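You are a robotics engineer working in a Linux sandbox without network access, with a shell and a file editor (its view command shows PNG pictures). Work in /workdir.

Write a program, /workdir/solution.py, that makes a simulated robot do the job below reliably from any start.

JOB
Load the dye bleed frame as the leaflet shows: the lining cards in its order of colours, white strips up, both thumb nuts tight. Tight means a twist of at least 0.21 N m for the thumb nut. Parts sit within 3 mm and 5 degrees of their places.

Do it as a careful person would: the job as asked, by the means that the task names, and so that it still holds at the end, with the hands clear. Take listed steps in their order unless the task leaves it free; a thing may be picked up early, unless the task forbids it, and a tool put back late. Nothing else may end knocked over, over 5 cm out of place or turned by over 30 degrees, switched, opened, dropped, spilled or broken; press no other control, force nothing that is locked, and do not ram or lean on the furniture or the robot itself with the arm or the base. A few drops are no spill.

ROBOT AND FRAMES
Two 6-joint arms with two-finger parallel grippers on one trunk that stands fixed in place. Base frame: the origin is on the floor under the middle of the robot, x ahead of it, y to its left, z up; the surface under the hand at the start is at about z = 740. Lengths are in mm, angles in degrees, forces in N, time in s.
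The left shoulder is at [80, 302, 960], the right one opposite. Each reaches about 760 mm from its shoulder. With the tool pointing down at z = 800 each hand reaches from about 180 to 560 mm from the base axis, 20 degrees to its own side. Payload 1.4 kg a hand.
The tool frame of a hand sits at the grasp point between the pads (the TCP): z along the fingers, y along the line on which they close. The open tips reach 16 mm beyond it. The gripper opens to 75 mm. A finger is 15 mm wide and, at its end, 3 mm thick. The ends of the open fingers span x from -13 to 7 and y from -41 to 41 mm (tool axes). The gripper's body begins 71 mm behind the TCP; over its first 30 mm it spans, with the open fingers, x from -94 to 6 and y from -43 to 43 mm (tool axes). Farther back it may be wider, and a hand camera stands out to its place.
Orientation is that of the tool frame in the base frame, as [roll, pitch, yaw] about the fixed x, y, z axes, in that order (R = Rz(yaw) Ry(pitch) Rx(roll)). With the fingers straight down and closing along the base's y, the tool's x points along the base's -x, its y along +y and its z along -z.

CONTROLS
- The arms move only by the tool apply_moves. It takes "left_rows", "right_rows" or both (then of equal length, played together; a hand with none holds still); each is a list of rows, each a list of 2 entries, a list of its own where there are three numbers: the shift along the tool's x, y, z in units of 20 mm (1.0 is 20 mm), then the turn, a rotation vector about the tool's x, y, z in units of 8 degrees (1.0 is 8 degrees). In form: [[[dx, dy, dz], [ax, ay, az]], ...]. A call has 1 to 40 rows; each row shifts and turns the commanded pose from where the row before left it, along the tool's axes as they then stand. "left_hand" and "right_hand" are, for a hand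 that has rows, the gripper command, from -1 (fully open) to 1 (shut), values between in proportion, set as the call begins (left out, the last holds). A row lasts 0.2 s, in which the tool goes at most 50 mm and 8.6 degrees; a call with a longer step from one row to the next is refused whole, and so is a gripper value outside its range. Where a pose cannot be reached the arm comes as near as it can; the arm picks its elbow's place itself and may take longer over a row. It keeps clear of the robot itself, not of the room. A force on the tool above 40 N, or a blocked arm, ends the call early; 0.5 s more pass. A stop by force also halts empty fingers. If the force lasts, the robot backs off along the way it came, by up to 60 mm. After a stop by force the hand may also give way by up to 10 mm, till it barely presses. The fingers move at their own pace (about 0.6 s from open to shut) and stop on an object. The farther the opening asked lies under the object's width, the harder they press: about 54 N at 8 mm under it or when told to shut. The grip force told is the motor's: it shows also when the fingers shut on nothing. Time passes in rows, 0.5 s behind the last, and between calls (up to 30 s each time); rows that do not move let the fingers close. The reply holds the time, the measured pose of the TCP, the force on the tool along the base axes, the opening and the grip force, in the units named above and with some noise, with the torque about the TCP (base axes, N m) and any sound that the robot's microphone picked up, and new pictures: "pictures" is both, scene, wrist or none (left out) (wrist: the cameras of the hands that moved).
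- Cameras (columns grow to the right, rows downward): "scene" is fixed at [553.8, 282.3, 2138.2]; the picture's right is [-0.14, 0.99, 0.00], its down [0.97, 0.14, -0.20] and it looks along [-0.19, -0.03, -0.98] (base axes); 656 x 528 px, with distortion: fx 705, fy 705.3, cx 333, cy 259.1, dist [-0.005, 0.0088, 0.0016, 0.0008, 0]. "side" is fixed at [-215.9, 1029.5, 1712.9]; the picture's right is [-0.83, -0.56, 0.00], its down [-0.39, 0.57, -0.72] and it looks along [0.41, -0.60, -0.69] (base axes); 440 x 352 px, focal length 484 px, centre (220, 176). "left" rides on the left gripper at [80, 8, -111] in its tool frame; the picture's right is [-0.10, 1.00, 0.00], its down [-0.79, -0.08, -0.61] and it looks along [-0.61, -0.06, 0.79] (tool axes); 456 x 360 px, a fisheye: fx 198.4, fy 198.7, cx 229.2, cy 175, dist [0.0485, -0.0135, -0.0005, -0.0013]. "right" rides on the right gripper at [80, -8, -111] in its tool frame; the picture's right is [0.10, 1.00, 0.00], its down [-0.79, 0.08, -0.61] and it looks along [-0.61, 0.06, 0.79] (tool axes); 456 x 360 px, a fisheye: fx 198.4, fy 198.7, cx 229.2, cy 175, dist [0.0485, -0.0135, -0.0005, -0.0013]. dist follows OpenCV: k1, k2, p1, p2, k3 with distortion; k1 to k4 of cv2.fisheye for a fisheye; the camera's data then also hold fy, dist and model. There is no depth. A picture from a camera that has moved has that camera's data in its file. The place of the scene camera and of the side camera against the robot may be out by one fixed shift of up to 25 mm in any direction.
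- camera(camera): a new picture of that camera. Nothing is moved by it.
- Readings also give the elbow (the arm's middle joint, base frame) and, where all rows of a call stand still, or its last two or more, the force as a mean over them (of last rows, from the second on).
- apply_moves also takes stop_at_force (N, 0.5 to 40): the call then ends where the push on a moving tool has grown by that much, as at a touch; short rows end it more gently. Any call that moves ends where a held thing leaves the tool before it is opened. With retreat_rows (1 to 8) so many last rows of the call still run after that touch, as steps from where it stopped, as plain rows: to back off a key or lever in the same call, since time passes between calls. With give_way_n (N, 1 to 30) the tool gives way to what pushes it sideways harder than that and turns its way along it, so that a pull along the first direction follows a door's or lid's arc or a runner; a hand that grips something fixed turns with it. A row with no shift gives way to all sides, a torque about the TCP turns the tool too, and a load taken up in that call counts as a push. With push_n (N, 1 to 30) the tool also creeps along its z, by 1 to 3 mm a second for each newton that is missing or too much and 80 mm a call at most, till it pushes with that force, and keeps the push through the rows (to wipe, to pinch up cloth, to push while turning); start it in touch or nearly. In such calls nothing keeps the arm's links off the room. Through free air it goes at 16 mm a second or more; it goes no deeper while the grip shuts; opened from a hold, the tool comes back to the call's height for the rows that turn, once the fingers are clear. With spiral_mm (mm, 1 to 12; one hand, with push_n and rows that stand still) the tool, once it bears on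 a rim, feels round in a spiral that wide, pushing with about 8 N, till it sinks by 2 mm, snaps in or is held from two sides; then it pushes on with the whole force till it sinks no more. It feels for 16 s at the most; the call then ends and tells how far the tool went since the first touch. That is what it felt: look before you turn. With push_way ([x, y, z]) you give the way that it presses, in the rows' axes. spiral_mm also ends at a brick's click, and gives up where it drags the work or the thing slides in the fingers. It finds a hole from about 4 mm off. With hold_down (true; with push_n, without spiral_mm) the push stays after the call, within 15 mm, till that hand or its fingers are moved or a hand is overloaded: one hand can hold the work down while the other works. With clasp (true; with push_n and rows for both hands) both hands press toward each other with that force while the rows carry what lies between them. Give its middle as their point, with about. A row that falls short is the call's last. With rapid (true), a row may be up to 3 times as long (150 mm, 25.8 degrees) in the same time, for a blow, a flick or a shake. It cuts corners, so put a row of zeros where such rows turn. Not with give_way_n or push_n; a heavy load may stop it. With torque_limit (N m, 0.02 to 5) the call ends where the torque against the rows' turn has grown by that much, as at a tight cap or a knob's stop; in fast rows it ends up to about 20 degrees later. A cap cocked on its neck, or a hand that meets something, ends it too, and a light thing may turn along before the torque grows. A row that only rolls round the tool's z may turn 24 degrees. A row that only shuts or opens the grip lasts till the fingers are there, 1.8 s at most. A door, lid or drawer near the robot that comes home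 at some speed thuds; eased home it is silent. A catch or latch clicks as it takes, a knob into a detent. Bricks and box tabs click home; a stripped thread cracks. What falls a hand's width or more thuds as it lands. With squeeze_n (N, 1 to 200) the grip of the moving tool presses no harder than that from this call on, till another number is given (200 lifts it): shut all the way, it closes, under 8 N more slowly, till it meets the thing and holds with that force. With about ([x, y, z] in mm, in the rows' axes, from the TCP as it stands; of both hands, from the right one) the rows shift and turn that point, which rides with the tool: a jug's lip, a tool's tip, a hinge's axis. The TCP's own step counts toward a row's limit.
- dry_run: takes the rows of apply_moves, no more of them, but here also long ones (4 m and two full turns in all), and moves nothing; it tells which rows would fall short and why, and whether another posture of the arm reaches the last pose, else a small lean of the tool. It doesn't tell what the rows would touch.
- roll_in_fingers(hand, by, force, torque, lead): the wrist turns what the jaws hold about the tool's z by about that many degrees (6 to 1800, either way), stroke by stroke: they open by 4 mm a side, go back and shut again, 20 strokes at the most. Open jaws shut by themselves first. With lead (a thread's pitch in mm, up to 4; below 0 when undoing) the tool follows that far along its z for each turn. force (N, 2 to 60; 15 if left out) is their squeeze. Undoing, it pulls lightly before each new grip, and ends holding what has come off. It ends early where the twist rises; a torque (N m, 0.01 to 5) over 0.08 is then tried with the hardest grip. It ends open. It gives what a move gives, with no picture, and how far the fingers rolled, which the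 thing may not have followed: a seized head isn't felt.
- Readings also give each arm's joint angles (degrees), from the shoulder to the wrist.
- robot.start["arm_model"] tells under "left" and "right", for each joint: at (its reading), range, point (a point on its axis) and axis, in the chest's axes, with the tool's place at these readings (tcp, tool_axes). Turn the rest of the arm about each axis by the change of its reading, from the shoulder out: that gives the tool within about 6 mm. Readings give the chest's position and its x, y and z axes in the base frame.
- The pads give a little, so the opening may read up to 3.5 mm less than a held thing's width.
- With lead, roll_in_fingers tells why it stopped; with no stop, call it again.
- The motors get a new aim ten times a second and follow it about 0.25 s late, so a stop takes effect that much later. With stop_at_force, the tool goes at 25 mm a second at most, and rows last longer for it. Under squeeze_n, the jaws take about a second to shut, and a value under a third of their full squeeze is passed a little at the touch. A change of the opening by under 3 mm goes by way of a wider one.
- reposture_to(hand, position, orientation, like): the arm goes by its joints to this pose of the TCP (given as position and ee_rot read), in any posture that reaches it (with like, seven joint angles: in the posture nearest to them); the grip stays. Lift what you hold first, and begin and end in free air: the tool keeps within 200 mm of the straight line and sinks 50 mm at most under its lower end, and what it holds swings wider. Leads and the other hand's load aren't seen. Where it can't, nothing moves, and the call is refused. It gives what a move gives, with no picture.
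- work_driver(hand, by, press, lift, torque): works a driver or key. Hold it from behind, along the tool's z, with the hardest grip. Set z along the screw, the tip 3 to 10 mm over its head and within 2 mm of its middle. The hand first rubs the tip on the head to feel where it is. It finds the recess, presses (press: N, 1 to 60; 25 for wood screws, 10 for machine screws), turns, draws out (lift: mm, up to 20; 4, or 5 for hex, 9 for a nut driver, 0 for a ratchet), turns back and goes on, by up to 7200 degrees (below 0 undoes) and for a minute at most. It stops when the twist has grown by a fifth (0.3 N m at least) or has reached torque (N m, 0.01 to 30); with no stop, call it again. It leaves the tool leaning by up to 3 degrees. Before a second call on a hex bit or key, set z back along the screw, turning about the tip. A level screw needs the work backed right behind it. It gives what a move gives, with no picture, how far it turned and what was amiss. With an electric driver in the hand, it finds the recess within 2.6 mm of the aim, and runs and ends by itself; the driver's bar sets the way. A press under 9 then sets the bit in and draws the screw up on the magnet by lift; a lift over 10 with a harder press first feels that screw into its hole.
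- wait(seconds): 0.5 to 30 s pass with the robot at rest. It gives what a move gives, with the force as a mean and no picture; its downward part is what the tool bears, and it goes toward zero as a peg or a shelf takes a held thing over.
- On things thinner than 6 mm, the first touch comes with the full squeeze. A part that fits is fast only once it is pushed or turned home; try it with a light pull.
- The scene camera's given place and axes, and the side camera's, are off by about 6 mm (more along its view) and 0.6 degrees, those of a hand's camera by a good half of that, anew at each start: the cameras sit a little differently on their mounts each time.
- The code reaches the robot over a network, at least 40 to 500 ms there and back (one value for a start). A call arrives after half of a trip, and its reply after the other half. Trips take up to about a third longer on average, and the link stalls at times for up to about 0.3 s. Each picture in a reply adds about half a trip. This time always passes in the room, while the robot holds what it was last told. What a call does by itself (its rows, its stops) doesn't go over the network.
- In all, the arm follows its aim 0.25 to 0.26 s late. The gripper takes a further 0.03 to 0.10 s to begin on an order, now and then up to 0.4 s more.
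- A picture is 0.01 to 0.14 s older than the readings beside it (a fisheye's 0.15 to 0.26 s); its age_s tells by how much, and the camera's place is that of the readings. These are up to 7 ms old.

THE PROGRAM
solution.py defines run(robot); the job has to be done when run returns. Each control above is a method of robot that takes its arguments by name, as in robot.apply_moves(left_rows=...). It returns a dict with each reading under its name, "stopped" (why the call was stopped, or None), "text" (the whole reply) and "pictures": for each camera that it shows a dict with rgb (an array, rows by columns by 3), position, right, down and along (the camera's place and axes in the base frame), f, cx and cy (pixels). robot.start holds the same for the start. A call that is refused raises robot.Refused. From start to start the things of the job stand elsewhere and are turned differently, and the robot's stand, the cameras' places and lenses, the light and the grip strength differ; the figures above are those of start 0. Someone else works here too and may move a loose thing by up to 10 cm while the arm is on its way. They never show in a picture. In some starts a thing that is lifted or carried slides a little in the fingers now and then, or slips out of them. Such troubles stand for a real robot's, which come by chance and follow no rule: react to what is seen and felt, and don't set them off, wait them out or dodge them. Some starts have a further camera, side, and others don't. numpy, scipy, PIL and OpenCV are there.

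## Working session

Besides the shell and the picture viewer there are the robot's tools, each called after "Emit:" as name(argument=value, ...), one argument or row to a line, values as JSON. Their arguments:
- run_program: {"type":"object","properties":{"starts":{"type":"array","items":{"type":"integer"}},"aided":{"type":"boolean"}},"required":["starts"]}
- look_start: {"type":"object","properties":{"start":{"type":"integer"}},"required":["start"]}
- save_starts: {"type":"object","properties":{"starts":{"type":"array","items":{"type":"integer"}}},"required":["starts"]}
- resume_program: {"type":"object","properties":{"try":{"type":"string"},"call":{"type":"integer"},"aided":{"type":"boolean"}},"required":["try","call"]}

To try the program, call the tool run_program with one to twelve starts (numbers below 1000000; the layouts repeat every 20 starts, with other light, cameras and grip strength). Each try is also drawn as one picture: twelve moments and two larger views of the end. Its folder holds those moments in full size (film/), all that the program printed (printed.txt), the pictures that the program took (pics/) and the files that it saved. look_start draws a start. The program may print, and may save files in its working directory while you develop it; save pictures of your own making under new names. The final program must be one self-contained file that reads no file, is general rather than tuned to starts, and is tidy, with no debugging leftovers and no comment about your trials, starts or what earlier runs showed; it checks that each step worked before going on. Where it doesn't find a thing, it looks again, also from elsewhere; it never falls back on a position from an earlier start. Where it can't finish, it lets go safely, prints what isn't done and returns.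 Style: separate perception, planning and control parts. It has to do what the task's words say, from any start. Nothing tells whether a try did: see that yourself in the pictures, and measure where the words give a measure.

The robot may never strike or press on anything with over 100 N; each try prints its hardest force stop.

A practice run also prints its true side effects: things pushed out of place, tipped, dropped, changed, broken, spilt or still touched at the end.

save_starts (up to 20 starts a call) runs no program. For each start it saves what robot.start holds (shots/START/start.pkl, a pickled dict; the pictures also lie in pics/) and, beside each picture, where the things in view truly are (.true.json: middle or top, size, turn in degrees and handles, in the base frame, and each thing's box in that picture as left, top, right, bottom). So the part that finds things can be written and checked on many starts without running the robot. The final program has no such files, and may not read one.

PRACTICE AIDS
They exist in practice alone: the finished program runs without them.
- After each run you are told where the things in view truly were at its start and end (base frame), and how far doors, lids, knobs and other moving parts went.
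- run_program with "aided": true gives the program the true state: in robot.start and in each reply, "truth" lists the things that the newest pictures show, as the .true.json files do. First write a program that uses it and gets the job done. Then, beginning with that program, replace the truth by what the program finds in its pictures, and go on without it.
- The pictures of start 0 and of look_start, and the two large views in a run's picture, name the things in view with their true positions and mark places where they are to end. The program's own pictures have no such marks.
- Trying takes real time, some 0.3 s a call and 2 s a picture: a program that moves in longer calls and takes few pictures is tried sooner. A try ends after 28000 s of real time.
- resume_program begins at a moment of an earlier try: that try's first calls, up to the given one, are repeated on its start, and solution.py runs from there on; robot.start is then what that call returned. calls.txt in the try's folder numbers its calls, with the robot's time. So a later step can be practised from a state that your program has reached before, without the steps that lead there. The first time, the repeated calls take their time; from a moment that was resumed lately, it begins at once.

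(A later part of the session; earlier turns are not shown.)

Emit:
run_program(
  starts=[2003,2007,2012,2018,3016,4000,4002,4010,4014,4018],
  aided=true,
)

```text
start 2003: the program ran to its end; ended at 707 s after 367 calls; force stops 0; side effects: none; picture: runs/028_start2003/film.png
truly, at the start (base frame, mm): frame base middle [516.0, 321.0, 783.0], turned 104.0 degrees; red lining card middle [477.0, -133.0, 753.0], turned -93.0 degrees; acrylic plate middle [367.0, 543.0, 755.0], turned -103.0 degrees; green lining card middle [384.0, -17.0, 753.0], turned -93.0 degrees; acrylic plate middle [392.0, 650.0, 755.0], turned -103.0 degrees; yellow lining card middle [484.0, -23.0, 753.0], turned -93.0 degrees; acrylic plate middle [465.0, 520.0, 755.0], turned -103.0 degrees; acrylic plate middle [562.0, 498.0, 755.0], turned -103.0 degrees; purple lining card middle [377.0, -127.0, 753.0], turned -93.0 degrees; guide pin middle [400.0, 331.0, 774.0], turned -89.0 degrees; guide pin middle [401.0, 287.0, 774.0], turned -89.0 degrees; guide pin middle [401.0, 243.0, 774.0], turned -89.0 degrees; acrylic plate middle [490.0, 627.0, 755.0], turned -103.0 degrees; guide pin middle [402.0, 199.0, 774.0], turned -89.0 degrees; brass washer middle [354.0, 294.0, 753.0], turned -89.0 degrees; brass washer middle [355.0, 234.0, 753.0], turned -89.0 degrees
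truly, at the end (base frame, mm): frame base middle [514.0, 321.0, 783.0], turned 105.0 degrees; red lining card middle [477.0, -133.0, 753.0], turned -93.0 degrees; acrylic plate middle [367.0, 543.0, 755.0], turned -103.0 degrees; green lining card middle [384.0, -17.0, 753.0], turned -93.0 degrees; acrylic plate middle [392.0, 650.0, 755.0], turned -103.0 degrees; yellow lining card middle [484.0, -23.0, 753.0], turned -93.0 degrees; acrylic plate middle [465.0, 520.0, 755.0], turned -103.0 degrees; acrylic plate middle [562.0, 498.0, 755.0], turned -103.0 degrees; purple lining card middle [377.0, -127.0, 753.0], turned -93.0 degrees; guide pin middle [541.0, 356.0, 774.0], turned -44.0 degrees; guide pin middle [473.0, 339.0, 774.0], turned -135.0 degrees; guide pin middle [487.0, 286.0, 774.0], turned 83.0 degrees; acrylic plate middle [490.0, 627.0, 755.0], turned -103.0 degrees; guide pin middle [555.0, 304.0, 774.0], turned -76.0 degrees; brass washer middle [354.0, 294.0, 753.0], turned -89.0 degrees; brass washer middle [355.0, 234.0, 753.0], turned -89.0 degrees
Trouble: dropped on purpose.
Trouble: dropped on purpose.
Trouble: dropped on purpose.

start 2007: the program ran to its end; ended at 572 s after 309 calls; force stops 0; side effects: none; picture: runs/028_start2007/film.png
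truly, at the start (base frame, mm): frame base middle [601.0, 268.0, 783.0], turned 83.0 degrees; red lining card middle [479.0, -111.0, 753.0], turned -94.0 degrees; acrylic plate middle [413.0, 523.0, 755.0], turned -102.0 degrees; green lining card middle [387.0, 6.0, 753.0], turned -94.0 degrees; acrylic plate middle [435.0, 630.0, 755.0], turned -102.0 degrees; yellow lining card middle [487.0, -1.0, 753.0], turned -94.0 degrees; acrylic plate middle [511.0, 502.0, 755.0], turned -102.0 degrees; acrylic plate middle [609.0, 482.0, 755.0], turned -102.0 degrees; purple lining card middle [379.0, -103.0, 753.0], turned -94.0 degrees; guide pin middle [470.0, 278.0, 774.0], turned -87.0 degrees; guide pin middle [472.0, 234.0, 774.0], turned -87.0 degrees; guide pin middle [475.0, 190.0, 774.0], turned -87.0 degrees; acrylic plate middle [533.0, 610.0, 755.0], turned -102.0 degrees; guide pin middle [477.0, 146.0, 774.0], turned -87.0 degrees; brass washer middle [425.0, 239.0, 753.0], turned -87.0 degrees; brass washer middle [428.0, 179.0, 753.0], turned -87.0 degrees
truly, at the end (base frame, mm): frame base middle [601.0, 268.0, 783.0], turned 83.0 degrees; red lining card middle [479.0, -111.0, 753.0], turned -94.0 degrees; acrylic plate middle [413.0, 523.0, 755.0], turned -102.0 degrees; green lining card middle [387.0, 6.0, 753.0], turned -94.0 degrees; acrylic plate middle [435.0, 630.0, 755.0], turned -102.0 degrees; yellow lining card middle [487.0, -1.0, 753.0], turned -94.0 degrees; acrylic plate middle [511.0, 502.0, 755.0], turned -102.0 degrees; acrylic plate middle [609.0, 482.0, 755.0], turned -102.0 degrees; purple lining card middle [379.0, -103.0, 753.0], turned -94.0 degrees; guide pin middle [570.0, 300.0, 774.0], turned 8.0 degrees; guide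 pin middle [639.0, 291.0, 774.0], turned -21.0 degrees; guide pin middle [563.0, 246.0, 774.0], turned -24.0 degrees; acrylic plate middle [533.0, 610.0, 755.0], turned -102.0 degrees; guide pin middle [632.0, 238.0, 774.0], turned -55.0 degrees; brass washer middle [425.0, 239.0, 753.0], turned -87.0 degrees; brass washer middle [428.0, 179.0, 753.0], turned -87.0 degrees
Trouble: dropped on purpose.
Trouble: dropped on purpose.
Trouble: dropped on purpose.

start 2012: the program ran to its end; ended at 714 s after 382 calls; force stops 0; side effects: none; picture: runs/028_start2012/film.png
truly, at the start (base frame, mm): frame base middle [550.0, 184.0, 783.0], turned 46.0 degrees; red lining card middle [477.0, -94.0, 753.0], turned -93.0 degrees; acrylic plate middle [365.0, 481.0, 755.0], turned -77.0 degrees; green lining card middle [383.0, 21.0, 753.0], turned -93.0 degrees; acrylic plate middle [340.0, 588.0, 755.0], turned -77.0 degrees; yellow lining card middle [482.0, 16.0, 753.0], turned -93.0 degrees; acrylic plate middle [462.0, 504.0, 755.0], turned -77.0 degrees; acrylic plate middle [560.0, 526.0, 755.0], turned -77.0 degrees; purple lining card middle [377.0, -89.0, 753.0], turned -93.0 degrees; guide pin middle [404.0, 298.0, 774.0], turned -90.0 degrees; guide pin middle [404.0, 254.0, 774.0], turned -90.0 degrees; guide pin middle [403.0, 210.0, 774.0], turned -90.0 degrees; acrylic plate middle [438.0, 611.0, 755.0], turned -77.0 degrees; guide pin middle [403.0, 166.0, 774.0], turned -90.0 degrees; brass washer middle [357.0, 262.0, 753.0], turned -90.0 degrees; brass washer middle [356.0, 202.0, 753.0], turned -90.0 degrees
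truly, at the end (base frame, mm): frame base middle [550.0, 184.0, 783.0], turned 46.0 degrees; red lining card middle [477.0, -94.0, 753.0], turned -93.0 degrees; acrylic plate middle [365.0, 481.0, 755.0], turned -77.0 degrees; green lining card middle [383.0, 21.0, 753.0], turned -93.0 degrees; acrylic plate middle [340.0, 588.0, 755.0], turned -77.0 degrees; yellow lining card middle [482.0, 16.0, 753.0], turned -93.0 degrees; acrylic plate middle [462.0, 504.0, 755.0], turned -77.0 degrees; acrylic plate middle [560.0, 526.0, 755.0], turned -77.0 degrees; purple lining card middle [377.0, -89.0, 753.0], turned -93.0 degrees; guide pin middle [543.0, 228.0, 774.0], turned -29.0 degrees; guide pin middle [556.0, 140.0, 774.0], turned 69.0 degrees; guide pin middle [593.0, 179.0, 774.0], turned -74.0 degrees; acrylic plate middle [438.0, 611.0, 755.0], turned -77.0 degrees; guide pin middle [506.0, 189.0, 774.0], turned 107.0 degrees; brass washer middle [357.0, 262.0, 753.0], turned -90.0 degrees; brass washer middle [356.0, 202.0, 753.0], turned -90.0 degrees
Trouble: dropped on purpose.
Trouble: the pin is not where it was.
Trouble: dropped on purpose.
Trouble: the pin is not where it was.
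Trouble: dropped on purpose.

start 2018: the program ran to its end; ended at 502 s after 260 calls; force stops 0; side effects: none; picture: runs/028_start2018/film.png
truly, at the start (base frame, mm): frame base middle [469.0, -211.0, 783.0], turned -97.0 degrees; red lining card middle [441.0, -621.0, 753.0], turned -80.0 degrees; acrylic plate middle [299.0, -36.0, 755.0], turned -88.0 degrees; green lining card middle [323.0, -530.0, 753.0], turned -80.0 degrees; acrylic plate middle [295.0, 74.0, 755.0], turned -88.0 degrees; yellow lining card middle [422.0, -513.0, 753.0], turned -80.0 degrees; acrylic plate middle [399.0, -33.0, 755.0], turned -88.0 degrees; acrylic plate middle [498.0, -30.0, 755.0], turned -88.0 degrees; purple lining card middle [342.0, -638.0, 753.0], turned -80.0 degrees; guide pin middle [325.0, -225.0, 774.0], turned -95.0 degrees; guide pin middle [321.0, -269.0, 774.0], turned -95.0 degrees; guide pin middle [317.0, -313.0, 774.0], turned -95.0 degrees; acrylic plate middle [395.0, 77.0, 755.0], turned -88.0 degrees; guide pin middle [314.0, -357.0, 774.0], turned -95.0 degrees; brass washer middle [275.0, -257.0, 753.0], turned -95.0 degrees; brass washer middle [270.0, -317.0, 753.0], turned -95.0 degrees
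truly, at the end (base frame, mm): frame base middle [469.0, -211.0, 783.0], turned -97.0 degrees; red lining card middle [441.0, -621.0, 753.0], turned -80.0 degrees; acrylic plate middle [299.0, -36.0, 755.0], turned -88.0 degrees; green lining card middle [323.0, -530.0, 753.0], turned -80.0 degrees; acrylic plate middle [295.0, 74.0, 755.0], turned -88.0 degrees; yellow lining card middle [422.0, -513.0, 753.0], turned -80.0 degrees; acrylic plate middle [399.0, -33.0, 755.0], turned -88.0 degrees; acrylic plate middle [498.0, -30.0, 755.0], turned -88.0 degrees; purple lining card middle [342.0, -638.0, 753.0], turned -80.0 degrees; guide pin middle [500.0, -242.0, 774.0], turned -115.0 degrees; guide pin middle [431.0, -233.0, 774.0], turned 140.0 degrees; guide pin middle [437.0, -179.0, 774.0], turned -157.0 degrees; acrylic plate middle [395.0, 77.0, 755.0], turned -88.0 degrees; guide pin middle [500.0, -194.0, 788.0], turned -111.0 degrees; brass washer middle [275.0, -257.0, 753.0], turned -95.0 degrees; brass washer middle [270.0, -317.0, 753.0], turned -95.0 degrees
Trouble: dropped on purpose.
Trouble: dropped on purpose.
Trouble: dropped on purpose.

start 3016: the program ran to its end; ended at 727 s after 331 calls; force stops 0; side effects: none; picture: runs/028_start3016/film.png
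truly, at the start (base frame, mm): frame base middle [542.0, 142.0, 783.0], turned 74.0 degrees; red lining card middle [473.0, -180.0, 753.0], turned -94.0 degrees; acrylic plate middle [393.0, 436.0, 755.0], turned -90.0 degrees; green lining card middle [380.0, -64.0, 753.0], turned -94.0 degrees; acrylic plate middle [394.0, 546.0, 755.0], turned -90.0 degrees; yellow lining card middle [480.0, -71.0, 753.0], turned -94.0 degrees; acrylic plate middle [493.0, 435.0, 755.0], turned -90.0 degrees; acrylic plate middle [593.0, 435.0, 755.0], turned -90.0 degrees; purple lining card middle [373.0, -174.0, 753.0], turned -94.0 degrees; guide pin middle [390.0, 243.0, 774.0], turned -74.0 degrees; guide pin middle [402.0, 200.0, 774.0], turned -74.0 degrees; guide pin middle [414.0, 158.0, 774.0], turned -74.0 degrees; acrylic plate middle [494.0, 545.0, 755.0], turned -90.0 degrees; guide pin middle [426.0, 116.0, 774.0], turned -74.0 degrees; brass washer middle [355.0, 195.0, 753.0], turned -74.0 degrees; brass washer middle [371.0, 138.0, 753.0], turned -74.0 degrees
truly, at the end (base frame, mm): frame base middle [542.0, 142.0, 783.0], turned 74.0 degrees; red lining card middle [473.0, -180.0, 753.0], turned -94.0 degrees; acrylic plate middle [393.0, 436.0, 755.0], turned -90.0 degrees; green lining card middle [380.0, -64.0, 753.0], turned -94.0 degrees; acrylic plate middle [394.0, 546.0, 755.0], turned -90.0 degrees; yellow lining card middle [480.0, -71.0, 753.0], turned -94.0 degrees; acrylic plate middle [493.0, 435.0, 755.0], turned -90.0 degrees; acrylic plate middle [593.0, 435.0, 755.0], turned -90.0 degrees; purple lining card middle [373.0, -174.0, 753.0], turned -94.0 degrees; guide pin middle [516.0, 178.0, 774.0], turned -1.0 degrees; guide pin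 middle [583.0, 158.0, 774.0], turned 75.0 degrees; guide pin middle [501.0, 126.0, 774.0], turned 46.0 degrees; acrylic plate middle [494.0, 545.0, 755.0], turned -90.0 degrees; guide pin middle [568.0, 107.0, 774.0], turned -78.0 degrees; brass washer middle [355.0, 195.0, 753.0], turned -74.0 degrees; brass washer middle [371.0, 138.0, 753.0], turned -74.0 degrees
Trouble: dropped on purpose.
Trouble: the pin does not go in as it was held.
Trouble: dropped on purpose.
Trouble: dropped on purpose.

start 4000: the program ran to its end; ended at 1785 s after 984 calls; force stops 0; side effects: none; picture: runs/028_start4000/film.png
truly, at the start (base frame, mm): frame base middle [488.0, 318.0, 783.0], turned -13.0 degrees; red lining card middle [415.0, -114.0, 753.0], turned -87.0 degrees; acrylic plate middle [337.0, 470.0, 755.0], turned -69.0 degrees; green lining card middle [309.0, -9.0, 753.0], turned -87.0 degrees; acrylic plate middle [298.0, 573.0, 755.0], turned -69.0 degrees; yellow lining card middle [409.0, -4.0, 753.0], turned -87.0 degrees; acrylic plate middle [431.0, 506.0, 755.0], turned -69.0 degrees; acrylic plate middle [524.0, 541.0, 755.0], turned -69.0 degrees; purple lining card middle [315.0, -119.0, 753.0], turned -87.0 degrees; guide pin middle [322.0, 250.0, 774.0], turned -94.0 degrees; guide pin middle [320.0, 206.0, 774.0], turned -94.0 degrees; guide pin middle [317.0, 162.0, 774.0], turned -94.0 degrees; acrylic plate middle [392.0, 609.0, 755.0], turned -69.0 degrees; guide pin middle [314.0, 118.0, 774.0], turned -94.0 degrees; brass washer middle [273.0, 217.0, 753.0], turned -94.0 degrees; brass washer middle [270.0, 157.0, 753.0], turned -94.0 degrees
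truly, at the end (base frame, mm): frame base middle [487.0, 319.0, 783.0], turned -14.0 degrees; red lining card middle [489.0, 318.0, 765.0], turned -14.0 degrees; acrylic plate middle [488.0, 318.0, 761.0], turned 165.0 degrees; green lining card middle [488.0, 317.0, 774.0], turned -14.0 degrees; acrylic plate middle [488.0, 317.0, 770.0], turned 166.0 degrees; yellow lining card middle [488.0, 316.0, 783.0], turned -14.0 degrees; acrylic plate middle [488.0, 317.0, 779.0], turned 166.0 degrees; acrylic plate middle [487.0, 319.0, 797.0], turned 166.0 degrees; purple lining card middle [488.0, 319.0, 792.0], turned -14.0 degrees; guide pin middle [453.0, 290.0, 774.0], turned 110.0 degrees; guide pin middle [470.0, 359.0, 774.0], turned -100.0 degrees; guide pin middle [505.0, 277.0, 774.0], turned 109.0 degrees; acrylic plate middle [487.0, 317.0, 788.0], turned 167.0 degrees; guide pin middle [522.0, 346.0, 774.0], turned 106.0 degrees; brass washer middle [446.0, 329.0, 809.0], turned -162.0 degrees; brass washer middle [529.0, 308.0, 809.0], turned 166.0 degrees
Trouble: the washer is not where it was.
The frame is loaded and both thumb nuts are tight.

start 4002: the program ran to its end; ended at 1727 s after 1107 calls; force stops 0; side effects: none; picture: runs/028_start4002/film.png
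truly, at the start (base frame, mm): frame base middle [480.0, 274.0, 783.0], turned 40.0 degrees; red lining card middle [423.0, -126.0, 753.0], turned -86.0 degrees; acrylic plate middle [330.0, 432.0, 755.0], turned -87.0 degrees; green lining card middle [315.0, -23.0, 753.0], turned -86.0 degrees; acrylic plate middle [325.0, 542.0, 755.0], turned -87.0 degrees; yellow lining card middle [415.0, -17.0, 753.0], turned -86.0 degrees; acrylic plate middle [430.0, 437.0, 755.0], turned -87.0 degrees; acrylic plate middle [530.0, 442.0, 755.0], turned -87.0 degrees; purple lining card middle [323.0, -133.0, 753.0], turned -86.0 degrees; guide pin middle [339.0, 300.0, 774.0], turned -88.0 degrees; guide pin middle [341.0, 256.0, 774.0], turned -88.0 degrees; guide pin middle [342.0, 212.0, 774.0], turned -88.0 degrees; acrylic plate middle [425.0, 547.0, 755.0], turned -87.0 degrees; guide pin middle [344.0, 168.0, 774.0], turned -88.0 degrees; brass washer middle [293.0, 262.0, 753.0], turned -88.0 degrees; brass washer middle [295.0, 202.0, 753.0], turned -88.0 degrees
truly, at the end (base frame, mm): frame base middle [480.0, 275.0, 783.0], turned 39.0 degrees; red lining card middle [481.0, 275.0, 765.0], turned 39.0 degrees; acrylic plate middle [480.0, 275.0, 761.0], turned -141.0 degrees; green lining card middle [481.0, 275.0, 774.0], turned 39.0 degrees; acrylic plate middle [480.0, 275.0, 770.0], turned -141.0 degrees; yellow lining card middle [482.0, 273.0, 783.0], turned 39.0 degrees; acrylic plate middle [481.0, 273.0, 779.0], turned -141.0 degrees; acrylic plate middle [480.0, 274.0, 797.0], turned -140.0 degrees; purple lining card middle [480.0, 276.0, 792.0], turned 39.0 degrees; guide pin middle [479.0, 319.0, 774.0], turned -109.0 degrees; guide pin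 middle [524.0, 264.0, 774.0], turned 118.0 degrees; guide pin middle [437.0, 285.0, 774.0], turned -66.0 degrees; acrylic plate middle [481.0, 274.0, 788.0], turned -140.0 degrees; guide pin middle [482.0, 230.0, 774.0], turned -152.0 degrees; brass washer middle [513.0, 302.0, 809.0], turned 9.0 degrees; brass washer middle [447.0, 247.0, 809.0], turned -21.0 degrees
Trouble: the left arm was stopped: stopped in row 10 (left hand): the held thing left the tool; the commanded pose is now the measured one.
The frame is loaded and both thumb nuts are tight.

start 4010: the program ran to its end; ended at 1683 s after 1074 calls; force stops 0; side effects: none; picture: runs/028_start4010/film.png
truly, at the start (base frame, mm): frame base middle [476.0, 226.0, 783.0], turned -42.0 degrees; red lining card middle [444.0, -92.0, 753.0], turned -88.0 degrees; acrylic plate middle [319.0, 523.0, 755.0], turned -94.0 degrees; green lining card middle [340.0, 14.0, 753.0], turned -88.0 degrees; acrylic plate middle [327.0, 633.0, 755.0], turned -94.0 degrees; yellow lining card middle [440.0, 18.0, 753.0], turned -88.0 degrees; acrylic plate middle [418.0, 516.0, 755.0], turned -94.0 degrees; acrylic plate middle [518.0, 509.0, 755.0], turned -94.0 degrees; purple lining card middle [344.0, -95.0, 753.0], turned -88.0 degrees; guide pin middle [316.0, 276.0, 774.0], turned -90.0 degrees; guide pin middle [316.0, 232.0, 774.0], turned -90.0 degrees; guide pin middle [316.0, 188.0, 774.0], turned -90.0 degrees; acrylic plate middle [426.0, 625.0, 755.0], turned -94.0 degrees; guide pin middle [316.0, 144.0, 774.0], turned -90.0 degrees; brass washer middle [269.0, 239.0, 753.0], turned -90.0 degrees; brass washer middle [269.0, 179.0, 753.0], turned -90.0 degrees
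truly, at the end (base frame, mm): frame base middle [476.0, 226.0, 783.0], turned -43.0 degrees; red lining card middle [477.0, 227.0, 765.0], turned -43.0 degrees; acrylic plate middle [476.0, 227.0, 761.0], turned 137.0 degrees; green lining card middle [477.0, 225.0, 774.0], turned -43.0 degrees; acrylic plate middle [476.0, 226.0, 779.0], turned 137.0 degrees; yellow lining card middle [475.0, 226.0, 783.0], turned -44.0 degrees; acrylic plate middle [476.0, 227.0, 770.0], turned 137.0 degrees; acrylic plate middle [477.0, 226.0, 797.0], turned 137.0 degrees; purple lining card middle [477.0, 227.0, 792.0], turned -43.0 degrees; guide pin middle [433.0, 219.0, 774.0], turned 92.0 degrees; guide pin middle [480.0, 271.0, 774.0], turned -133.0 degrees; guide pin middle [472.0, 183.0, 774.0], turned -58.0 degrees; acrylic plate middle [477.0, 226.0, 788.0], turned 138.0 degrees; guide pin middle [520.0, 234.0, 774.0], turned 77.0 degrees; brass washer middle [444.0, 255.0, 809.0], turned -13.0 degrees; brass washer middle [507.0, 197.0, 809.0], turned 162.0 degrees
The frame is loaded and both thumb nuts are tight.

start 4014: the program ran to its end; ended at 1574 s after 1034 calls; force stops 0; side effects: none; picture: runs/028_start4014/film.png
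truly, at the start (base frame, mm): frame base middle [452.0, 313.0, 783.0], turned 100.0 degrees; red lining card middle [417.0, -81.0, 753.0], turned -89.0 degrees; acrylic plate middle [289.0, 525.0, 755.0], turned -99.0 degrees; green lining card middle [314.0, 27.0, 753.0], turned -89.0 degrees; acrylic plate middle [306.0, 634.0, 755.0], turned -99.0 degrees; yellow lining card middle [414.0, 29.0, 753.0], turned -89.0 degrees; acrylic plate middle [388.0, 510.0, 755.0], turned -99.0 degrees; acrylic plate middle [487.0, 494.0, 755.0], turned -99.0 degrees; purple lining card middle [317.0, -83.0, 753.0], turned -89.0 degrees; guide pin middle [341.0, 315.0, 774.0], turned -89.0 degrees; guide pin middle [342.0, 271.0, 774.0], turned -89.0 degrees; guide pin middle [343.0, 227.0, 774.0], turned -89.0 degrees; acrylic plate middle [405.0, 618.0, 755.0], turned -99.0 degrees; guide pin middle [344.0, 183.0, 774.0], turned -89.0 degrees; brass washer middle [295.0, 278.0, 753.0], turned -89.0 degrees; brass washer middle [296.0, 218.0, 753.0], turned -89.0 degrees
truly, at the end (base frame, mm): frame base middle [452.0, 313.0, 783.0], turned 100.0 degrees; acrylic plate middle [451.0, 313.0, 761.0], turned 100.0 degrees; green lining card middle [451.0, 313.0, 774.0], turned -80.0 degrees; acrylic plate middle [453.0, 314.0, 779.0], turned 100.0 degrees; yellow lining card middle [454.0, 314.0, 783.0], turned -80.0 degrees; acrylic plate middle [451.0, 313.0, 770.0], turned 100.0 degrees; acrylic plate middle [452.0, 313.0, 788.0], turned 100.0 degrees; purple lining card middle [451.0, 313.0, 792.0], turned -80.0 degrees; guide pin middle [412.0, 334.0, 774.0], turned 145.0 degrees; guide pin middle [482.0, 346.0, 774.0], turned 179.0 degrees; guide pin middle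 [422.0, 281.0, 774.0], turned -20.0 degrees; acrylic plate middle [452.0, 312.0, 797.0], turned 101.0 degrees; guide pin middle [492.0, 293.0, 774.0], turned -113.0 degrees; brass washer middle [443.0, 356.0, 809.0], turned -140.0 degrees; brass washer middle [459.0, 271.0, 809.0], turned -170.0 degrees; pressure plate middle [451.0, 313.0, 803.0], turned -80.0 degrees
The frame is loaded and both thumb nuts are tight.

start 4018: the program ran to its end; ended at 1586 s after 1062 calls; force stops 0; side effects: none; picture: runs/028_start4018/film.png
truly, at the start (base frame, mm): frame base middle [469.0, -211.0, 783.0], turned -97.0 degrees; red lining card middle [441.0, -621.0, 753.0], turned -80.0 degrees; acrylic plate middle [299.0, -36.0, 755.0], turned -88.0 degrees; green lining card middle [323.0, -530.0, 753.0], turned -80.0 degrees; acrylic plate middle [295.0, 74.0, 755.0], turned -88.0 degrees; yellow lining card middle [422.0, -513.0, 753.0], turned -80.0 degrees; acrylic plate middle [399.0, -33.0, 755.0], turned -88.0 degrees; acrylic plate middle [498.0, -30.0, 755.0], turned -88.0 degrees; purple lining card middle [342.0, -638.0, 753.0], turned -80.0 degrees; guide pin middle [325.0, -225.0, 774.0], turned -95.0 degrees; guide pin middle [321.0, -269.0, 774.0], turned -95.0 degrees; guide pin middle [317.0, -313.0, 774.0], turned -95.0 degrees; acrylic plate middle [395.0, 77.0, 755.0], turned -88.0 degrees; guide pin middle [314.0, -357.0, 774.0], turned -95.0 degrees; brass washer middle [275.0, -257.0, 753.0], turned -95.0 degrees; brass washer middle [270.0, -317.0, 753.0], turned -95.0 degrees
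truly, at the end (base frame, mm): frame base middle [469.0, -210.0, 783.0], turned -97.0 degrees; red lining card middle [470.0, -209.0, 765.0], turned 82.0 degrees; acrylic plate middle [468.0, -211.0, 761.0], turned -97.0 degrees; green lining card middle [469.0, -209.0, 774.0], turned 83.0 degrees; acrylic plate middle [469.0, -209.0, 779.0], turned -97.0 degrees; yellow lining card middle [467.0, -209.0, 783.0], turned 83.0 degrees; acrylic plate middle [469.0, -210.0, 770.0], turned -97.0 degrees; acrylic plate middle [469.0, -209.0, 797.0], turned -97.0 degrees; purple lining card middle [469.0, -210.0, 792.0], turned 83.0 degrees; guide pin middle [500.0, -242.0, 774.0], turned -82.0 degrees; guide pin middle [431.0, -232.0, 774.0], turned 37.0 degrees; guide pin middle [437.0, -179.0, 774.0], turned 4.0 degrees; acrylic plate middle [468.0, -209.0, 788.0], turned -97.0 degrees; guide pin middle [507.0, -188.0, 774.0], turned -112.0 degrees; brass washer middle [464.0, -253.0, 809.0], turned -8.0 degrees; brass washer middle [475.0, -168.0, 809.0], turned 23.0 degrees
The frame is loaded and both thumb nuts are tight.
```

```bash
cd /workdir && ls src dev && wc -l src/*.py && ls runs | tail -15 && grep -n "FILL\|CAUGHT\|NOT DOWN\|NOT FILLED\|SLID\|TROUBLE\|FORCE\|TEXT\|PUT\|DRAW\|RETRIEVE\|TIGHTEN\|twist\|DROP\|true pins\|suspects\|from base" runs/028_start2018/out.txt | cut -c1-220 | tail -60
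```

```text
dev:
an1.py
an2.py
an3.py
an4.py
an5.py
an6.py
an7.py
an8.py
base0.py
c1.py
c10.py
c11.py
c12.py
c2.py
c3.py
c4.py
c5.py
c6.py
c7.py
c8.py
c9.py
cam0.py
caught.py
d9.py
drops.py
e1.py
e2.py
e3.py
e4.py
ed.py
f1.py
f2.py
fit0.py
fits.py
g1.py
g2.py
h1.py
h2.py
h3.py
h4.py
h5.py
h6.py
k1.py
k10.py
k11.py
k12.py
k13.py
k14.py
k15.py
k16.py
k17.py
k18.py
k19.py
k2.py
k3.py
k4.py
k5.py
k6.py
k7.py
k8.py
k9.py
kin1.py
lib.py
lint.py
m1.py
m2.py
m3.py
m4.py
mont.py
p1.py
p2.py
p3.py
pindrop.py
plan1.py
plan2.py
q1.py
q10.py
q2.py
q3.py
q4.py
q5.py
q6.py
q7.py
q8.py
q9.py
s1.py
s2.py
s3.py
snap.py
t1.py
t2.py
t3.py
t4.py
t5.py
t6.py
trace.py
v.py
x0.py
x1.py
x2.py
x3.py
x4.py
x5.py
x6.py

src:
10_geometry.py
20_arm_model.py
30_solids.py
35_kit.py
40_edges.py
42_spotting.py
45_calibration.py
47_world.py
50_planning.py
60_control.py
65_insertion.py
70_job.py
    83 src/10_geometry.py
    77 src/20_arm_model.py
   156 src/30_solids.py
    69 src/35_kit.py
   229 src/40_edges.py
   116 src/42_spotting.py
    81 src/45_calibration.py
   440 src/47_world.py
   393 src/50_planning.py
   196 src/60_control.py
   173 src/65_insertion.py
   429 src/70_job.py
  2442 total
027_start2012
027_start3000
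027_start3014
027_start3016
027_start3018
028_start2003
028_start2007
028_start2012
028_start2018
028_start3016
028_start4000
028_start4002
028_start4010
028_start4014
028_start4018
21:  77.9 #24 === FILL 0 pin
48: 118.3 #50 === FILL 1 pin
57: 144.6 #64 DROP at [ 501.04 -193.79  793.54]
59: 148.7 #66 !!! TROUBLE dropped on purpose
61: 156.5 #69    true pins [([500.0, -194.0, 788.0], -111.0, 0)]
62: 156.5 #70 === FILL 1 pin
69: 180.8 #77   NOT FILLED
70: 180.8 #77 === FILL 2 pin
79: 202.6 #90 DROP at [ 332.25 -251.37  786.15]
81: 206.5 #92 !!! TROUBLE dropped on purpose
83: 213.0 #95    true pins [([381.0, -255.0, 745.0], -97.0, 90), ([500.0, -194.0, 788.0], -111.0, 0)]
84: 213.0 #96 === FILL 2 pin
87: 227.1 #99   NOT FILLED
90: 231.1 #101   NOT FILLED
93: 237.3 #103   NOT FILLED
94: 237.3 #103 RETRIEVE
95: 237.3 #103   suspects [('fallen pin', array([ 380., -255.,  740.]), 172, 0), ('pin', array([ 342., -248.,  740.]), 0, 0), ('pin', array([ 392., -255.,  740.]), 0, 0), ('pin', array([ 383., -254.,  740.]), 0, 0), ('pi
109: 268.9 #121 PUT down right 25
145: 363.4 #184 === FILL 3 pin
154: 391.7 #198 DROP at [ 488.58 -229.65  792.35]
156: 395.8 #200 !!! TROUBLE dropped on purpose
158: 403.0 #203    true pins [([489.0, -228.0, 788.0], -85.0, 0), ([500.0, -194.0, 788.0], -111.0, 0)]
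159: 403.0 #204 === FILL 3 pin
162: 416.8 #207   NOT FILLED
165: 420.8 #209   NOT FILLED
168: 427.1 #211   NOT FILLED
169: 427.1 #211 RETRIEVE
170: 427.1 #211   suspects [('pin', array([ 322., -227.,  744.]), -95, 0), ('pin', array([ 318., -271.,  744.]), -95, 0), ('pin', array([ 315., -315.,  744.]), -95, 0), ('pin', array([ 311., -359.,  744.]), -95, 0)]
178: 455.0 #226   from base [('pin', array([-16., -22.,  18.]))]
```

```bash
cd /workdir && cat src/70_job.py
```

```text
# ======================================================================================
# Control: the job, step by step.
# ======================================================================================

AIM_BIASES = (0.4, 0.4, 1.4, -0.6, 0.4, 1.4, -0.6, 2.4, -1.6)
CALIBRATION_LOOKS = [(0, 10, 150), (60, 10, 125), (-60, 10, 125), (0, 0, 110), (0, 30, 125)]
SWEEP = [lying(430, y) for y in sorted(span(600, 200), key=abs)] + [lying(340, y) for y in range(-500, 600, 200)]
FAR = 520.0
MOST_TRIES = 10


class Job:
    def __init__(self, robot):
        self.robot, self.world = robot, World()
        self.arms = [Arm(robot, side) for side in ("left", "right")]
        self.scene, self.first_picture, self.scene_error = None, None, np.eye(4)
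        self.begun, self.drawn = None, {}

    # ---- getting about

    def go(self, arm, joints):
        for other in self.arms:
            if other is not arm:
                self.park(other)
        self.travel(arm, joints)

    def travel(self, arm, joints):
        arm.follow(plan_route(arm, joints, arm.spheres(), Obstacles(self.world.shapes())))

    def park(self, arm):
        if not arm.is_parked():
            self.travel(arm, PARKED)
        if not arm.aim_known:
            arm.take_aim()

    def look_at(self, arm, target, yaw, lean, distance):
        joints = viewpoint(arm, target, yaw, lean, distance, Obstacles(self.world.shapes()))
        if joints is None:
            return None
        self.go(arm, joints)
        return arm.look()

    def look_over(self, arm, thing):
        """A close view of a part; a fallen pin is best seen from straight above."""
        return self.look_at(arm, thing.pose[:3, 3], 0, -15 if thing.kind in ROLLERS else 5, 90)

    def nearer_arm(self, thing):
        return min(self.arms, key=lambda arm: distance_from(arm, thing.pose))

    @property
    def builder(self):
        return self.nearer_arm(self.world.base)

    # ---- looking round

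    def survey(self):
        for arm in self.arms:
            self.park(arm)
        picture = self.robot.camera(camera="scene")["pictures"]["scene"]
        self.scene = View(picture, camera_pose(picture) @ self.scene_error).without(
            [shape for arm in self.arms for shape in arm.shapes()])
        self.first_picture = self.first_picture or picture
        self.world.survey(self.scene)
        self.seek(FIXTURES)
        if not self.world.base:
            raise Trouble("the base is not to be seen")

    def seek(self, kinds):
        """Goes over the bench with the hands' cameras while things of some kinds are lacking."""
        arms = [arm for arm in self.arms if arm.calibration.done] or self.arms
        for place in SWEEP:
            if any(self.world.lacking(kind) for kind in kinds):
                view = self.look_at(min(arms, key=lambda arm: distance_from(arm, place)), place[:3, 3], 0, 10, 190)
                if view:
                    self.world.add_from(view, kinds)

    def frame_views(self, arm):
        """Views of the frame from several sides, each with the base's pose in it."""
        arm.open(FULL_OPENING)
        for yaw in (0, 60, -60):
            view = self.look_at(arm, self.world.base.pose[:3, 3] + 50 * UP, yaw, 10, 110)
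            if view:
                yield view, self.world.locate_base(view, 30)

    def calibrate(self, arm):
        """Finds the arm's errors from several looks at the big things near it."""
        world, first = self.world, not any(one.calibration.done for one in self.arms)
        calibration = arm.calibration = Calibration(arm.side)
        things = sorted(world.trays, key=lambda tray: distance_from(arm, tray.pose) + 150 * (tray.kind is PIN_TRAY))
        things = [world.base] * (arm is self.builder) + things
        expected = {thing: thing.pose for thing in things if thing is things[0] or distance_from(arm, thing.pose) < 620}
        looks = [(things[0], look) for look in CALIBRATION_LOOKS] + [(thing, (0, 0, 150)) for thing in list(expected)[1:]]
        poses = {}
        arm.open(FULL_OPENING)
        for thing, (yaw, lean, distance) in looks:
            view = self.look_at(arm, thing.pose[:3, 3] + 15 * UP, yaw, lean, distance + 0.25 * (thing.kind.width - 96))
            if view:
                calibration.see_fingers(view.picture, arm.opening)
                found = world.sight(view, thing, len(calibration.sightings) < 2 or thing not in poses)
                if found:
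                    calibration.add(thing, arm.joints, view, found)
                    if abs(wrap(yaw_of(found.pose) - yaw_of(expected[thing]))) > 90:
                        expected[thing] = expected[thing] @ turn(z=180)
                    poses = calibration.refine(expected, 25 if first else 5)
                    for one, pose in poses.items():
                        world.move(one, pose)
        if len(calibration.sightings) < 4:
            raise Trouble(f"the {arm.side} arm's looks do not agree")
        calibration.done = True
        overseen = {thing: pose for thing, pose in poses.items() if thing.view.picture is self.scene.picture}
        if first and overseen:
            error = camera_error(self.scene, expected, overseen)
            self.scene_error = self.scene_error @ error
            self.scene = View(self.scene.picture, self.scene.pose @ error, self.scene.blind)
            world.survey(self.scene)

    def ready(self, arm):
        if not arm.calibration.done:
            self.calibrate(arm)
        return arm

    def read_order(self):
        arm = self.ready(self.builder)
        self.seek(PARTS)
        pose = self.world.leaflet.pose
        for lean, distance in ((50, 230), (40, 270), (58, 200)):
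            outward = np.degrees(np.arctan2(*(pose[:2, 3] - mirrored(arm.side, shift(*SHOULDER))[:2, 3])[::-1]))
            view = self.look_at(arm, apply(pose, [26, 0, 0]), -outward, lean, distance)
            colours = view and read_leaflet(view, pose)
            if colours:
                return colours
        colours = read_leaflet(self.scene, pose)
        if not colours:
            raise Trouble("the leaflet cannot be read")
        return colours

    # ---- picking up and putting down

    def inspect(self, arm, thing):
        """Finds a part with a hand's camera, if that gets there."""
        view = self.look_over(arm, thing)
        if view:
            self.world.find(view, thing, 30)
        return bool(view)

    def close_on(self, arm, thing, grasp, sag):
        """Grips a thing that seems `sag` mm higher than it is; gives it with its pose in the tool frame."""
        tool, rise = grasp.tool(thing, self.world)
        tool = shift(z=sag) @ tool
        arm.glide(shift(z=4) @ tool, 5)
        arm.settle(tool, ORIGIN, LOOSE, 4, tries=5)
        depth = height_of(tool) - 3 * (rise > 0)
        for _ in range(3):
            arm.dip(ORIGIN, depth)
            if rise > 0 or abs(height_of(arm.pose) - depth) < 1.3:
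                break
        arm.shut(HANDLING[thing.kind].squeeze)
        if not arm.holds(thing.kind):
            self.world.miss(thing)
            raise Trouble(f"the fingers missed the {thing.kind.name}")
        if rise > 0:
            sag += np.clip(height_of(arm.pose) - height_of(tool), -3, 3)
        held = inv(arm.pose) @ shift(z=sag) @ thing.pose @ turn(z=grasp.yaw)
        return Thing(thing.kind, shift(y=-apply(held, (HANDLING[thing.kind].tips + 4) * UP)[1]) @ held)

    def pick_up(self, arm, thing, onward):
        kind, world = thing.kind, self.world
        inspected = kind in ROLLERS and self.inspect(arm, thing)
        for doubt in (10 if inspected else 30, 10, 10):
            _, grasp = plan_grasp(arm, thing, world, onward)
            if not grasp:
                world.miss(thing)
                raise Trouble(f"the {kind.name} cannot be gripped")
            planned = grasp.tool(thing, world)[0]
            self.go(arm, raised(arm, arm.calibration.joints(planned), 45))
            if abs(arm.opening - opening_for(kind)) > 1.5:
                arm.open(opening_for(kind))
            sag = world.find(arm.look(), thing, doubt)
            tool = shift(z=sag) @ grasp.tool(thing, world)[0]
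            if norm((tool - planned)[:3, 3]) < 12 and joint_margin(arm.calibration.joints(shift(z=18) @ tool)) > 1:
                break
        arm.glide(shift(z=18) @ tool)
        arm.load = self.close_on(arm, thing, grasp, world.find(arm.look(), thing, 5))
        world.loose.remove(thing)
        arm.rise(34 if kind is PIN else 24, 5)
        arm.watch_load(arm.look(), clear=True)

    def put_down(self, arm, places=None):
        """Lays the held part at the best of some resting places, or wherever there is room."""
        kind, held = arm.load.kind, arm.load.pose
        places = places or resting_places(kind, self.world, arm, arm, lambda _: 0.0)
        _, plan = plan_rest(arm, kind, held, places, Obstacles(self.world.shapes()))
        if not plan:
            raise Trouble(f"there is no room for the {kind.name}")
        seat, placement = plan
        self.go(arm, arm.calibration.joints(shift(z=15 + placement.drop) @ seat @ placement.attitude @ inv(held)))
        arm.watch_load(arm.look(), clear=True)
        tool = seat @ placement.attitude @ inv(arm.load.pose)
        arm.glide(shift(z=5) @ tool, 5)
        arm.settle(tool, arm.load.pose[:3, 3], 1.5 * LOOSE, 5, tries=3)
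        arm.dip(arm.load.pose[:3, 3], height_of(seat) - 1.5)
        self.world.put(kind, levelled(arm.load_shape[1], height_of(seat)))
        arm.let_go()
        arm.rise(25)

    def slide(self, arm, tray, ways):
        """Slides a tray by one of its rails, by the first of some shifts that has room."""
        world = self.world
        view = self.look_at(arm, tray.pose[:3, 3], 0, 5, 150)
        found = view and world.locate(view, tray, 25)
        if not found:
            return
        world.move(tray, levelled(found.pose, 0.0))
        plan = plan_slide(arm, tray, ways, world)
        if not plan:
            return
        rail, grasp, way = plan
        arm.open(opening_for(RAIL))
        self.go(arm, arm.calibration.joints(shift(z=20) @ grasp.tool(rail, world)[0]))
        found = world.locate(arm.look(), tray, 5) or found
        rail.pose = levelled(found.pose, 0.0) @ inv(tray.pose) @ rail.pose
        self.close_on(arm, rail, grasp, height_of(found.pose))
        start = arm.pose
        self.drawn.setdefault(tray, (arm, tray.pose[:3, 3]))
        arm.glide(shift(*way) @ start, 4, in_touch=True)
        arm.open(opening_for(RAIL))
        world.move(tray, levelled(arm.pose @ inv(start) @ tray.pose, 0.0))
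        arm.rise(25)

    def push_back(self, tray):
        """Returns a tray that was drawn nearer to where it stood."""
        arm, place = self.drawn[tray]
        self.survey()
        way = place - tray.pose[:3, 3]
        if norm(way) > 25:
            self.slide(arm, tray, [share * way for share in (1.1, 0.7)])
            if norm(place - tray.pose[:3, 3]) > 35:
                raise Trouble("a tray is not back in its place")

    def fetch(self, slot):
        """Gets a part for the slot into the building hand, by way of a better place if need be."""
        world, builder, thing = self.world, self.builder, self.nearest(slot.kind)
        onward = filling_cost(builder, slot, thing.kind, world)
        bearable = min(cost + onward(held) for cost, _, held in grips_for(thing.kind, True)) + 3.2
        if plan_grasp(builder, thing, world, onward)[0] > bearable:
            nearer = self.ready(self.nearer_arm(thing))
            self.inspect(nearer, thing)
            tray = world.tray_under(thing)
            if (tray and tray.kind is TRAY and tray not in self.drawn and distance_from(nearer, thing.pose) > FAR
                    and plan_grasp(nearer, thing, world)[0] > 4.0):
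                self.slide(nearer, tray, ways_nearer(nearer, thing))
        leaning = thing.kind is FALLEN_PIN and tilt_of(thing.pose) > 3
        if leaning or plan_grasp(builder, thing, world, onward)[0] > bearable:
            relay = plan_relay([arm for arm in self.arms if arm.calibration.done], builder, thing, world, onward)
            if relay:
                thing.kind, thing.pose = relay.kind, relay.pose
                self.pick_up(relay.carrier, thing, relay.onward)
                self.put_down(relay.carrier, relay.places)
                thing = world.loose[-1]
        self.pick_up(builder, thing, onward)
        if thing.kind is FALLEN_PIN:
            builder.load = Thing(PIN, stood_up(builder.load.pose))

    def nearest(self, kind):
        """The part to take next. A stray one goes first, while the frame is still open."""
        things = [thing for thing in self.world.loose if is_same_part(thing.kind, kind)]
        if not things:
            raise Trouble(f"no {kind.name} is to be seen")
        return min(things, key=lambda thing: (self.world.misses_at(thing.pose), thing.at_home,
                                              distance_from(self.builder, thing.pose)))

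    # ---- getting lost parts back

    def is_filled(self, arm, slot):
        votes = [self.world.is_filled(view, deck, slot.kind, slot.seat) for view, deck in self.frame_views(arm)]
        return 2 * sum(votes) >= max(1, len(votes))

    def retrieve(self, arm, slot):
        """Seeks a lacking part in the likely places, on the bench and on the frame."""
        world, kind = self.world, slot.kind
        for thing in world.suspects(self.scene, self.first_picture, kind):
            view = world.lacking(kind) and self.look_over(self.ready(self.nearer_arm(thing)), thing)
            if view:
                world.add_if_seen(view, thing)
        if world.lacking(kind) and kind is PIN:
            world.add_from_base(self.frame_views(arm))
            return
        self.seek([kind])
        if world.lacking(kind) and kind in LAYERS:
            self.lift_out(arm, slot)
        elif world.lacking(kind):
            for view, deck in self.frame_views(arm):
                world.add_from_top(view, deck, kind)

    def lift_out(self, arm, slot):
        """Shuts the fingers over a layer's seat, so as to take out the layer if it is stuck there."""
        world, stuck = self.world, shift(z=12) @ slot.seat
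        thing = Thing(slot.kind, world.base.pose @ stuck)
        _, grasp = plan_grasp(arm, thing, world, filling_cost(arm, slot, slot.kind, world))
        if grasp:
            rise = STUD_TOP + 20 - stuck[2, 3]
            self.go(arm, raised(arm, arm.calibration.joints(grasp.tool(thing, world)[0]), rise))
            thing.pose = world.locate_base(arm.look(), 30) @ stuck
            arm.glide(shift(z=rise) @ grasp.tool(thing, world)[0])
            try:
                arm.load = self.close_on(arm, thing, grasp, 0.0)
            except Trouble:
                arm.open(FULL_OPENING)
            arm.rise(rise, 4)
            if arm.load:
                arm.watch_load(arm.look(), world.posts(world.base.pose), clear=True)

    # ---- building

    def fill(self, slot):
        """Fills a slot, going on from wherever an earlier try has left its part."""
        world, arm = self.world, self.ready(self.builder)
        for one in self.arms:
            if one.load and (one is not arm or one.load.kind is not slot.kind):
                self.put_down(one)
        astray = not arm.load and (slot is self.begun or world.lacking(slot.kind))
        if not (astray and self.is_filled(arm, slot)):
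            if astray and world.lacking(slot.kind):
                self.retrieve(arm, slot)
            if not arm.load:
                self.fetch(slot)
            self.begun = slot
            self.put_in(arm, slot)
        if slot.kind is NUT:
            self.tighten(slot)
        world.built.append((slot.kind, slot.seat))

    def put_in(self, arm, slot):
        """Leads the held part to its seat and checks it there; lays it aside if it does not go in."""
        for bias in AIM_BIASES:
            insertion = self.approach(arm, slot, bias)
            if not insertion:
                break
            if insertion.lead_down():
                insertion.release()
                view = arm.look()
                deck = self.world.locate_base(view, 5)
                if self.world.is_filled(view, deck, slot.kind, slot.seat) or self.is_filled(arm, slot):
                    return
                raise Trouble(f"the {slot.kind.name} does not sit right")
            insertion.withdraw()
        self.put_down(arm)
        raise Trouble(f"the {slot.kind.name} does not go in as it was held")

    def approach(self, arm, slot, bias):
        """Brings the held part over its slot, planning anew if the base or the part has moved.
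        Gives the insertion that can begin there, or None."""
        world = self.world
        for _ in range(4):
            _, placement = plan_filling(arm, slot, arm.load.pose, world, Obstacles(world.shapes()))
            if not placement:
                break
            insertion = Insertion(world, arm, slot, placement, bias)
            planned = insertion.tool(insertion.clear_height)
            self.go(arm, raised(arm, arm.calibration.joints(planned), 27 if slot.kind is PIN else 12))
            insertion.watch(120, clear=True)
            now = insertion.tool(insertion.clear_height)
            if norm(as_step(inv(planned) @ now)) < 10 and joint_margin(arm.calibration.joints(now)) > 1:
                return insertion
        return None

    def tighten(self, slot):
        arm = self.builder
        screwing = Screwing(self.world, arm, slot)
        arm.open(opening_for(NUT))
        self.go(arm, arm.calibration.joints(screwing.tool(screwing.first, -25)))
        screwing.descend()
        screwing.tighten()

    # ---- the whole

    def lift_clear(self, arm):
        """Frees a hand from whatever it was at, keeping what it holds well."""
        if arm.load and not arm.holds(arm.load.kind):
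            arm.load = None
        if not arm.is_parked():
            if not arm.load and arm.opening < 60:
                arm.open(arm.opening + 12)
            arm.rise(max(20.0, STUD_TOP + 30 - height_of(arm.pose)))
            if not arm.aim_known:
                arm.take_aim()

    def retire(self):
        for arm in self.arms:
            self.lift_clear(arm)
        for arm in self.arms:
            if arm.load:
                self.put_down(arm)
            self.park(arm)

    def persist(self, step, *arguments):
        """Does a step; after trouble, looks at the whole bench again and tries anew."""
        for attempt in range(MOST_TRIES):
            try:
                if attempt or not self.scene:
                    for arm in self.arms:
                        self.lift_clear(arm)
                    self.survey()
                return step(*arguments)
            except (Trouble, self.robot.Refused) as trouble:
                print(f"Trouble: {trouble}.")
        raise Trouble("nothing helped")

    def run(self):
        steps = {}
        try:
            slots = assembly(self.persist(self.read_order))
            steps = {f"step {number}, the {slot.kind.name}": (self.fill, slot) for number, slot in enumerate(slots, 1)}
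            steps["the check of the first thumb nut"] = self.tighten, slots[-2]
            for name in list(steps):
                self.persist(*steps[name])
                del steps[name]
            print("The frame is loaded and both thumb nuts are tight.")
        except Trouble:
            print("Not done:", "; ".join(steps) or "everything")
        for step in [(self.retire,)] + [(self.push_back, tray) for tray in self.drawn] + [(self.retire,)]:
            try:
                self.persist(*step)
            except Trouble:
                print("Not done: tidying up")


def run(robot):
    Job(robot).run()
```

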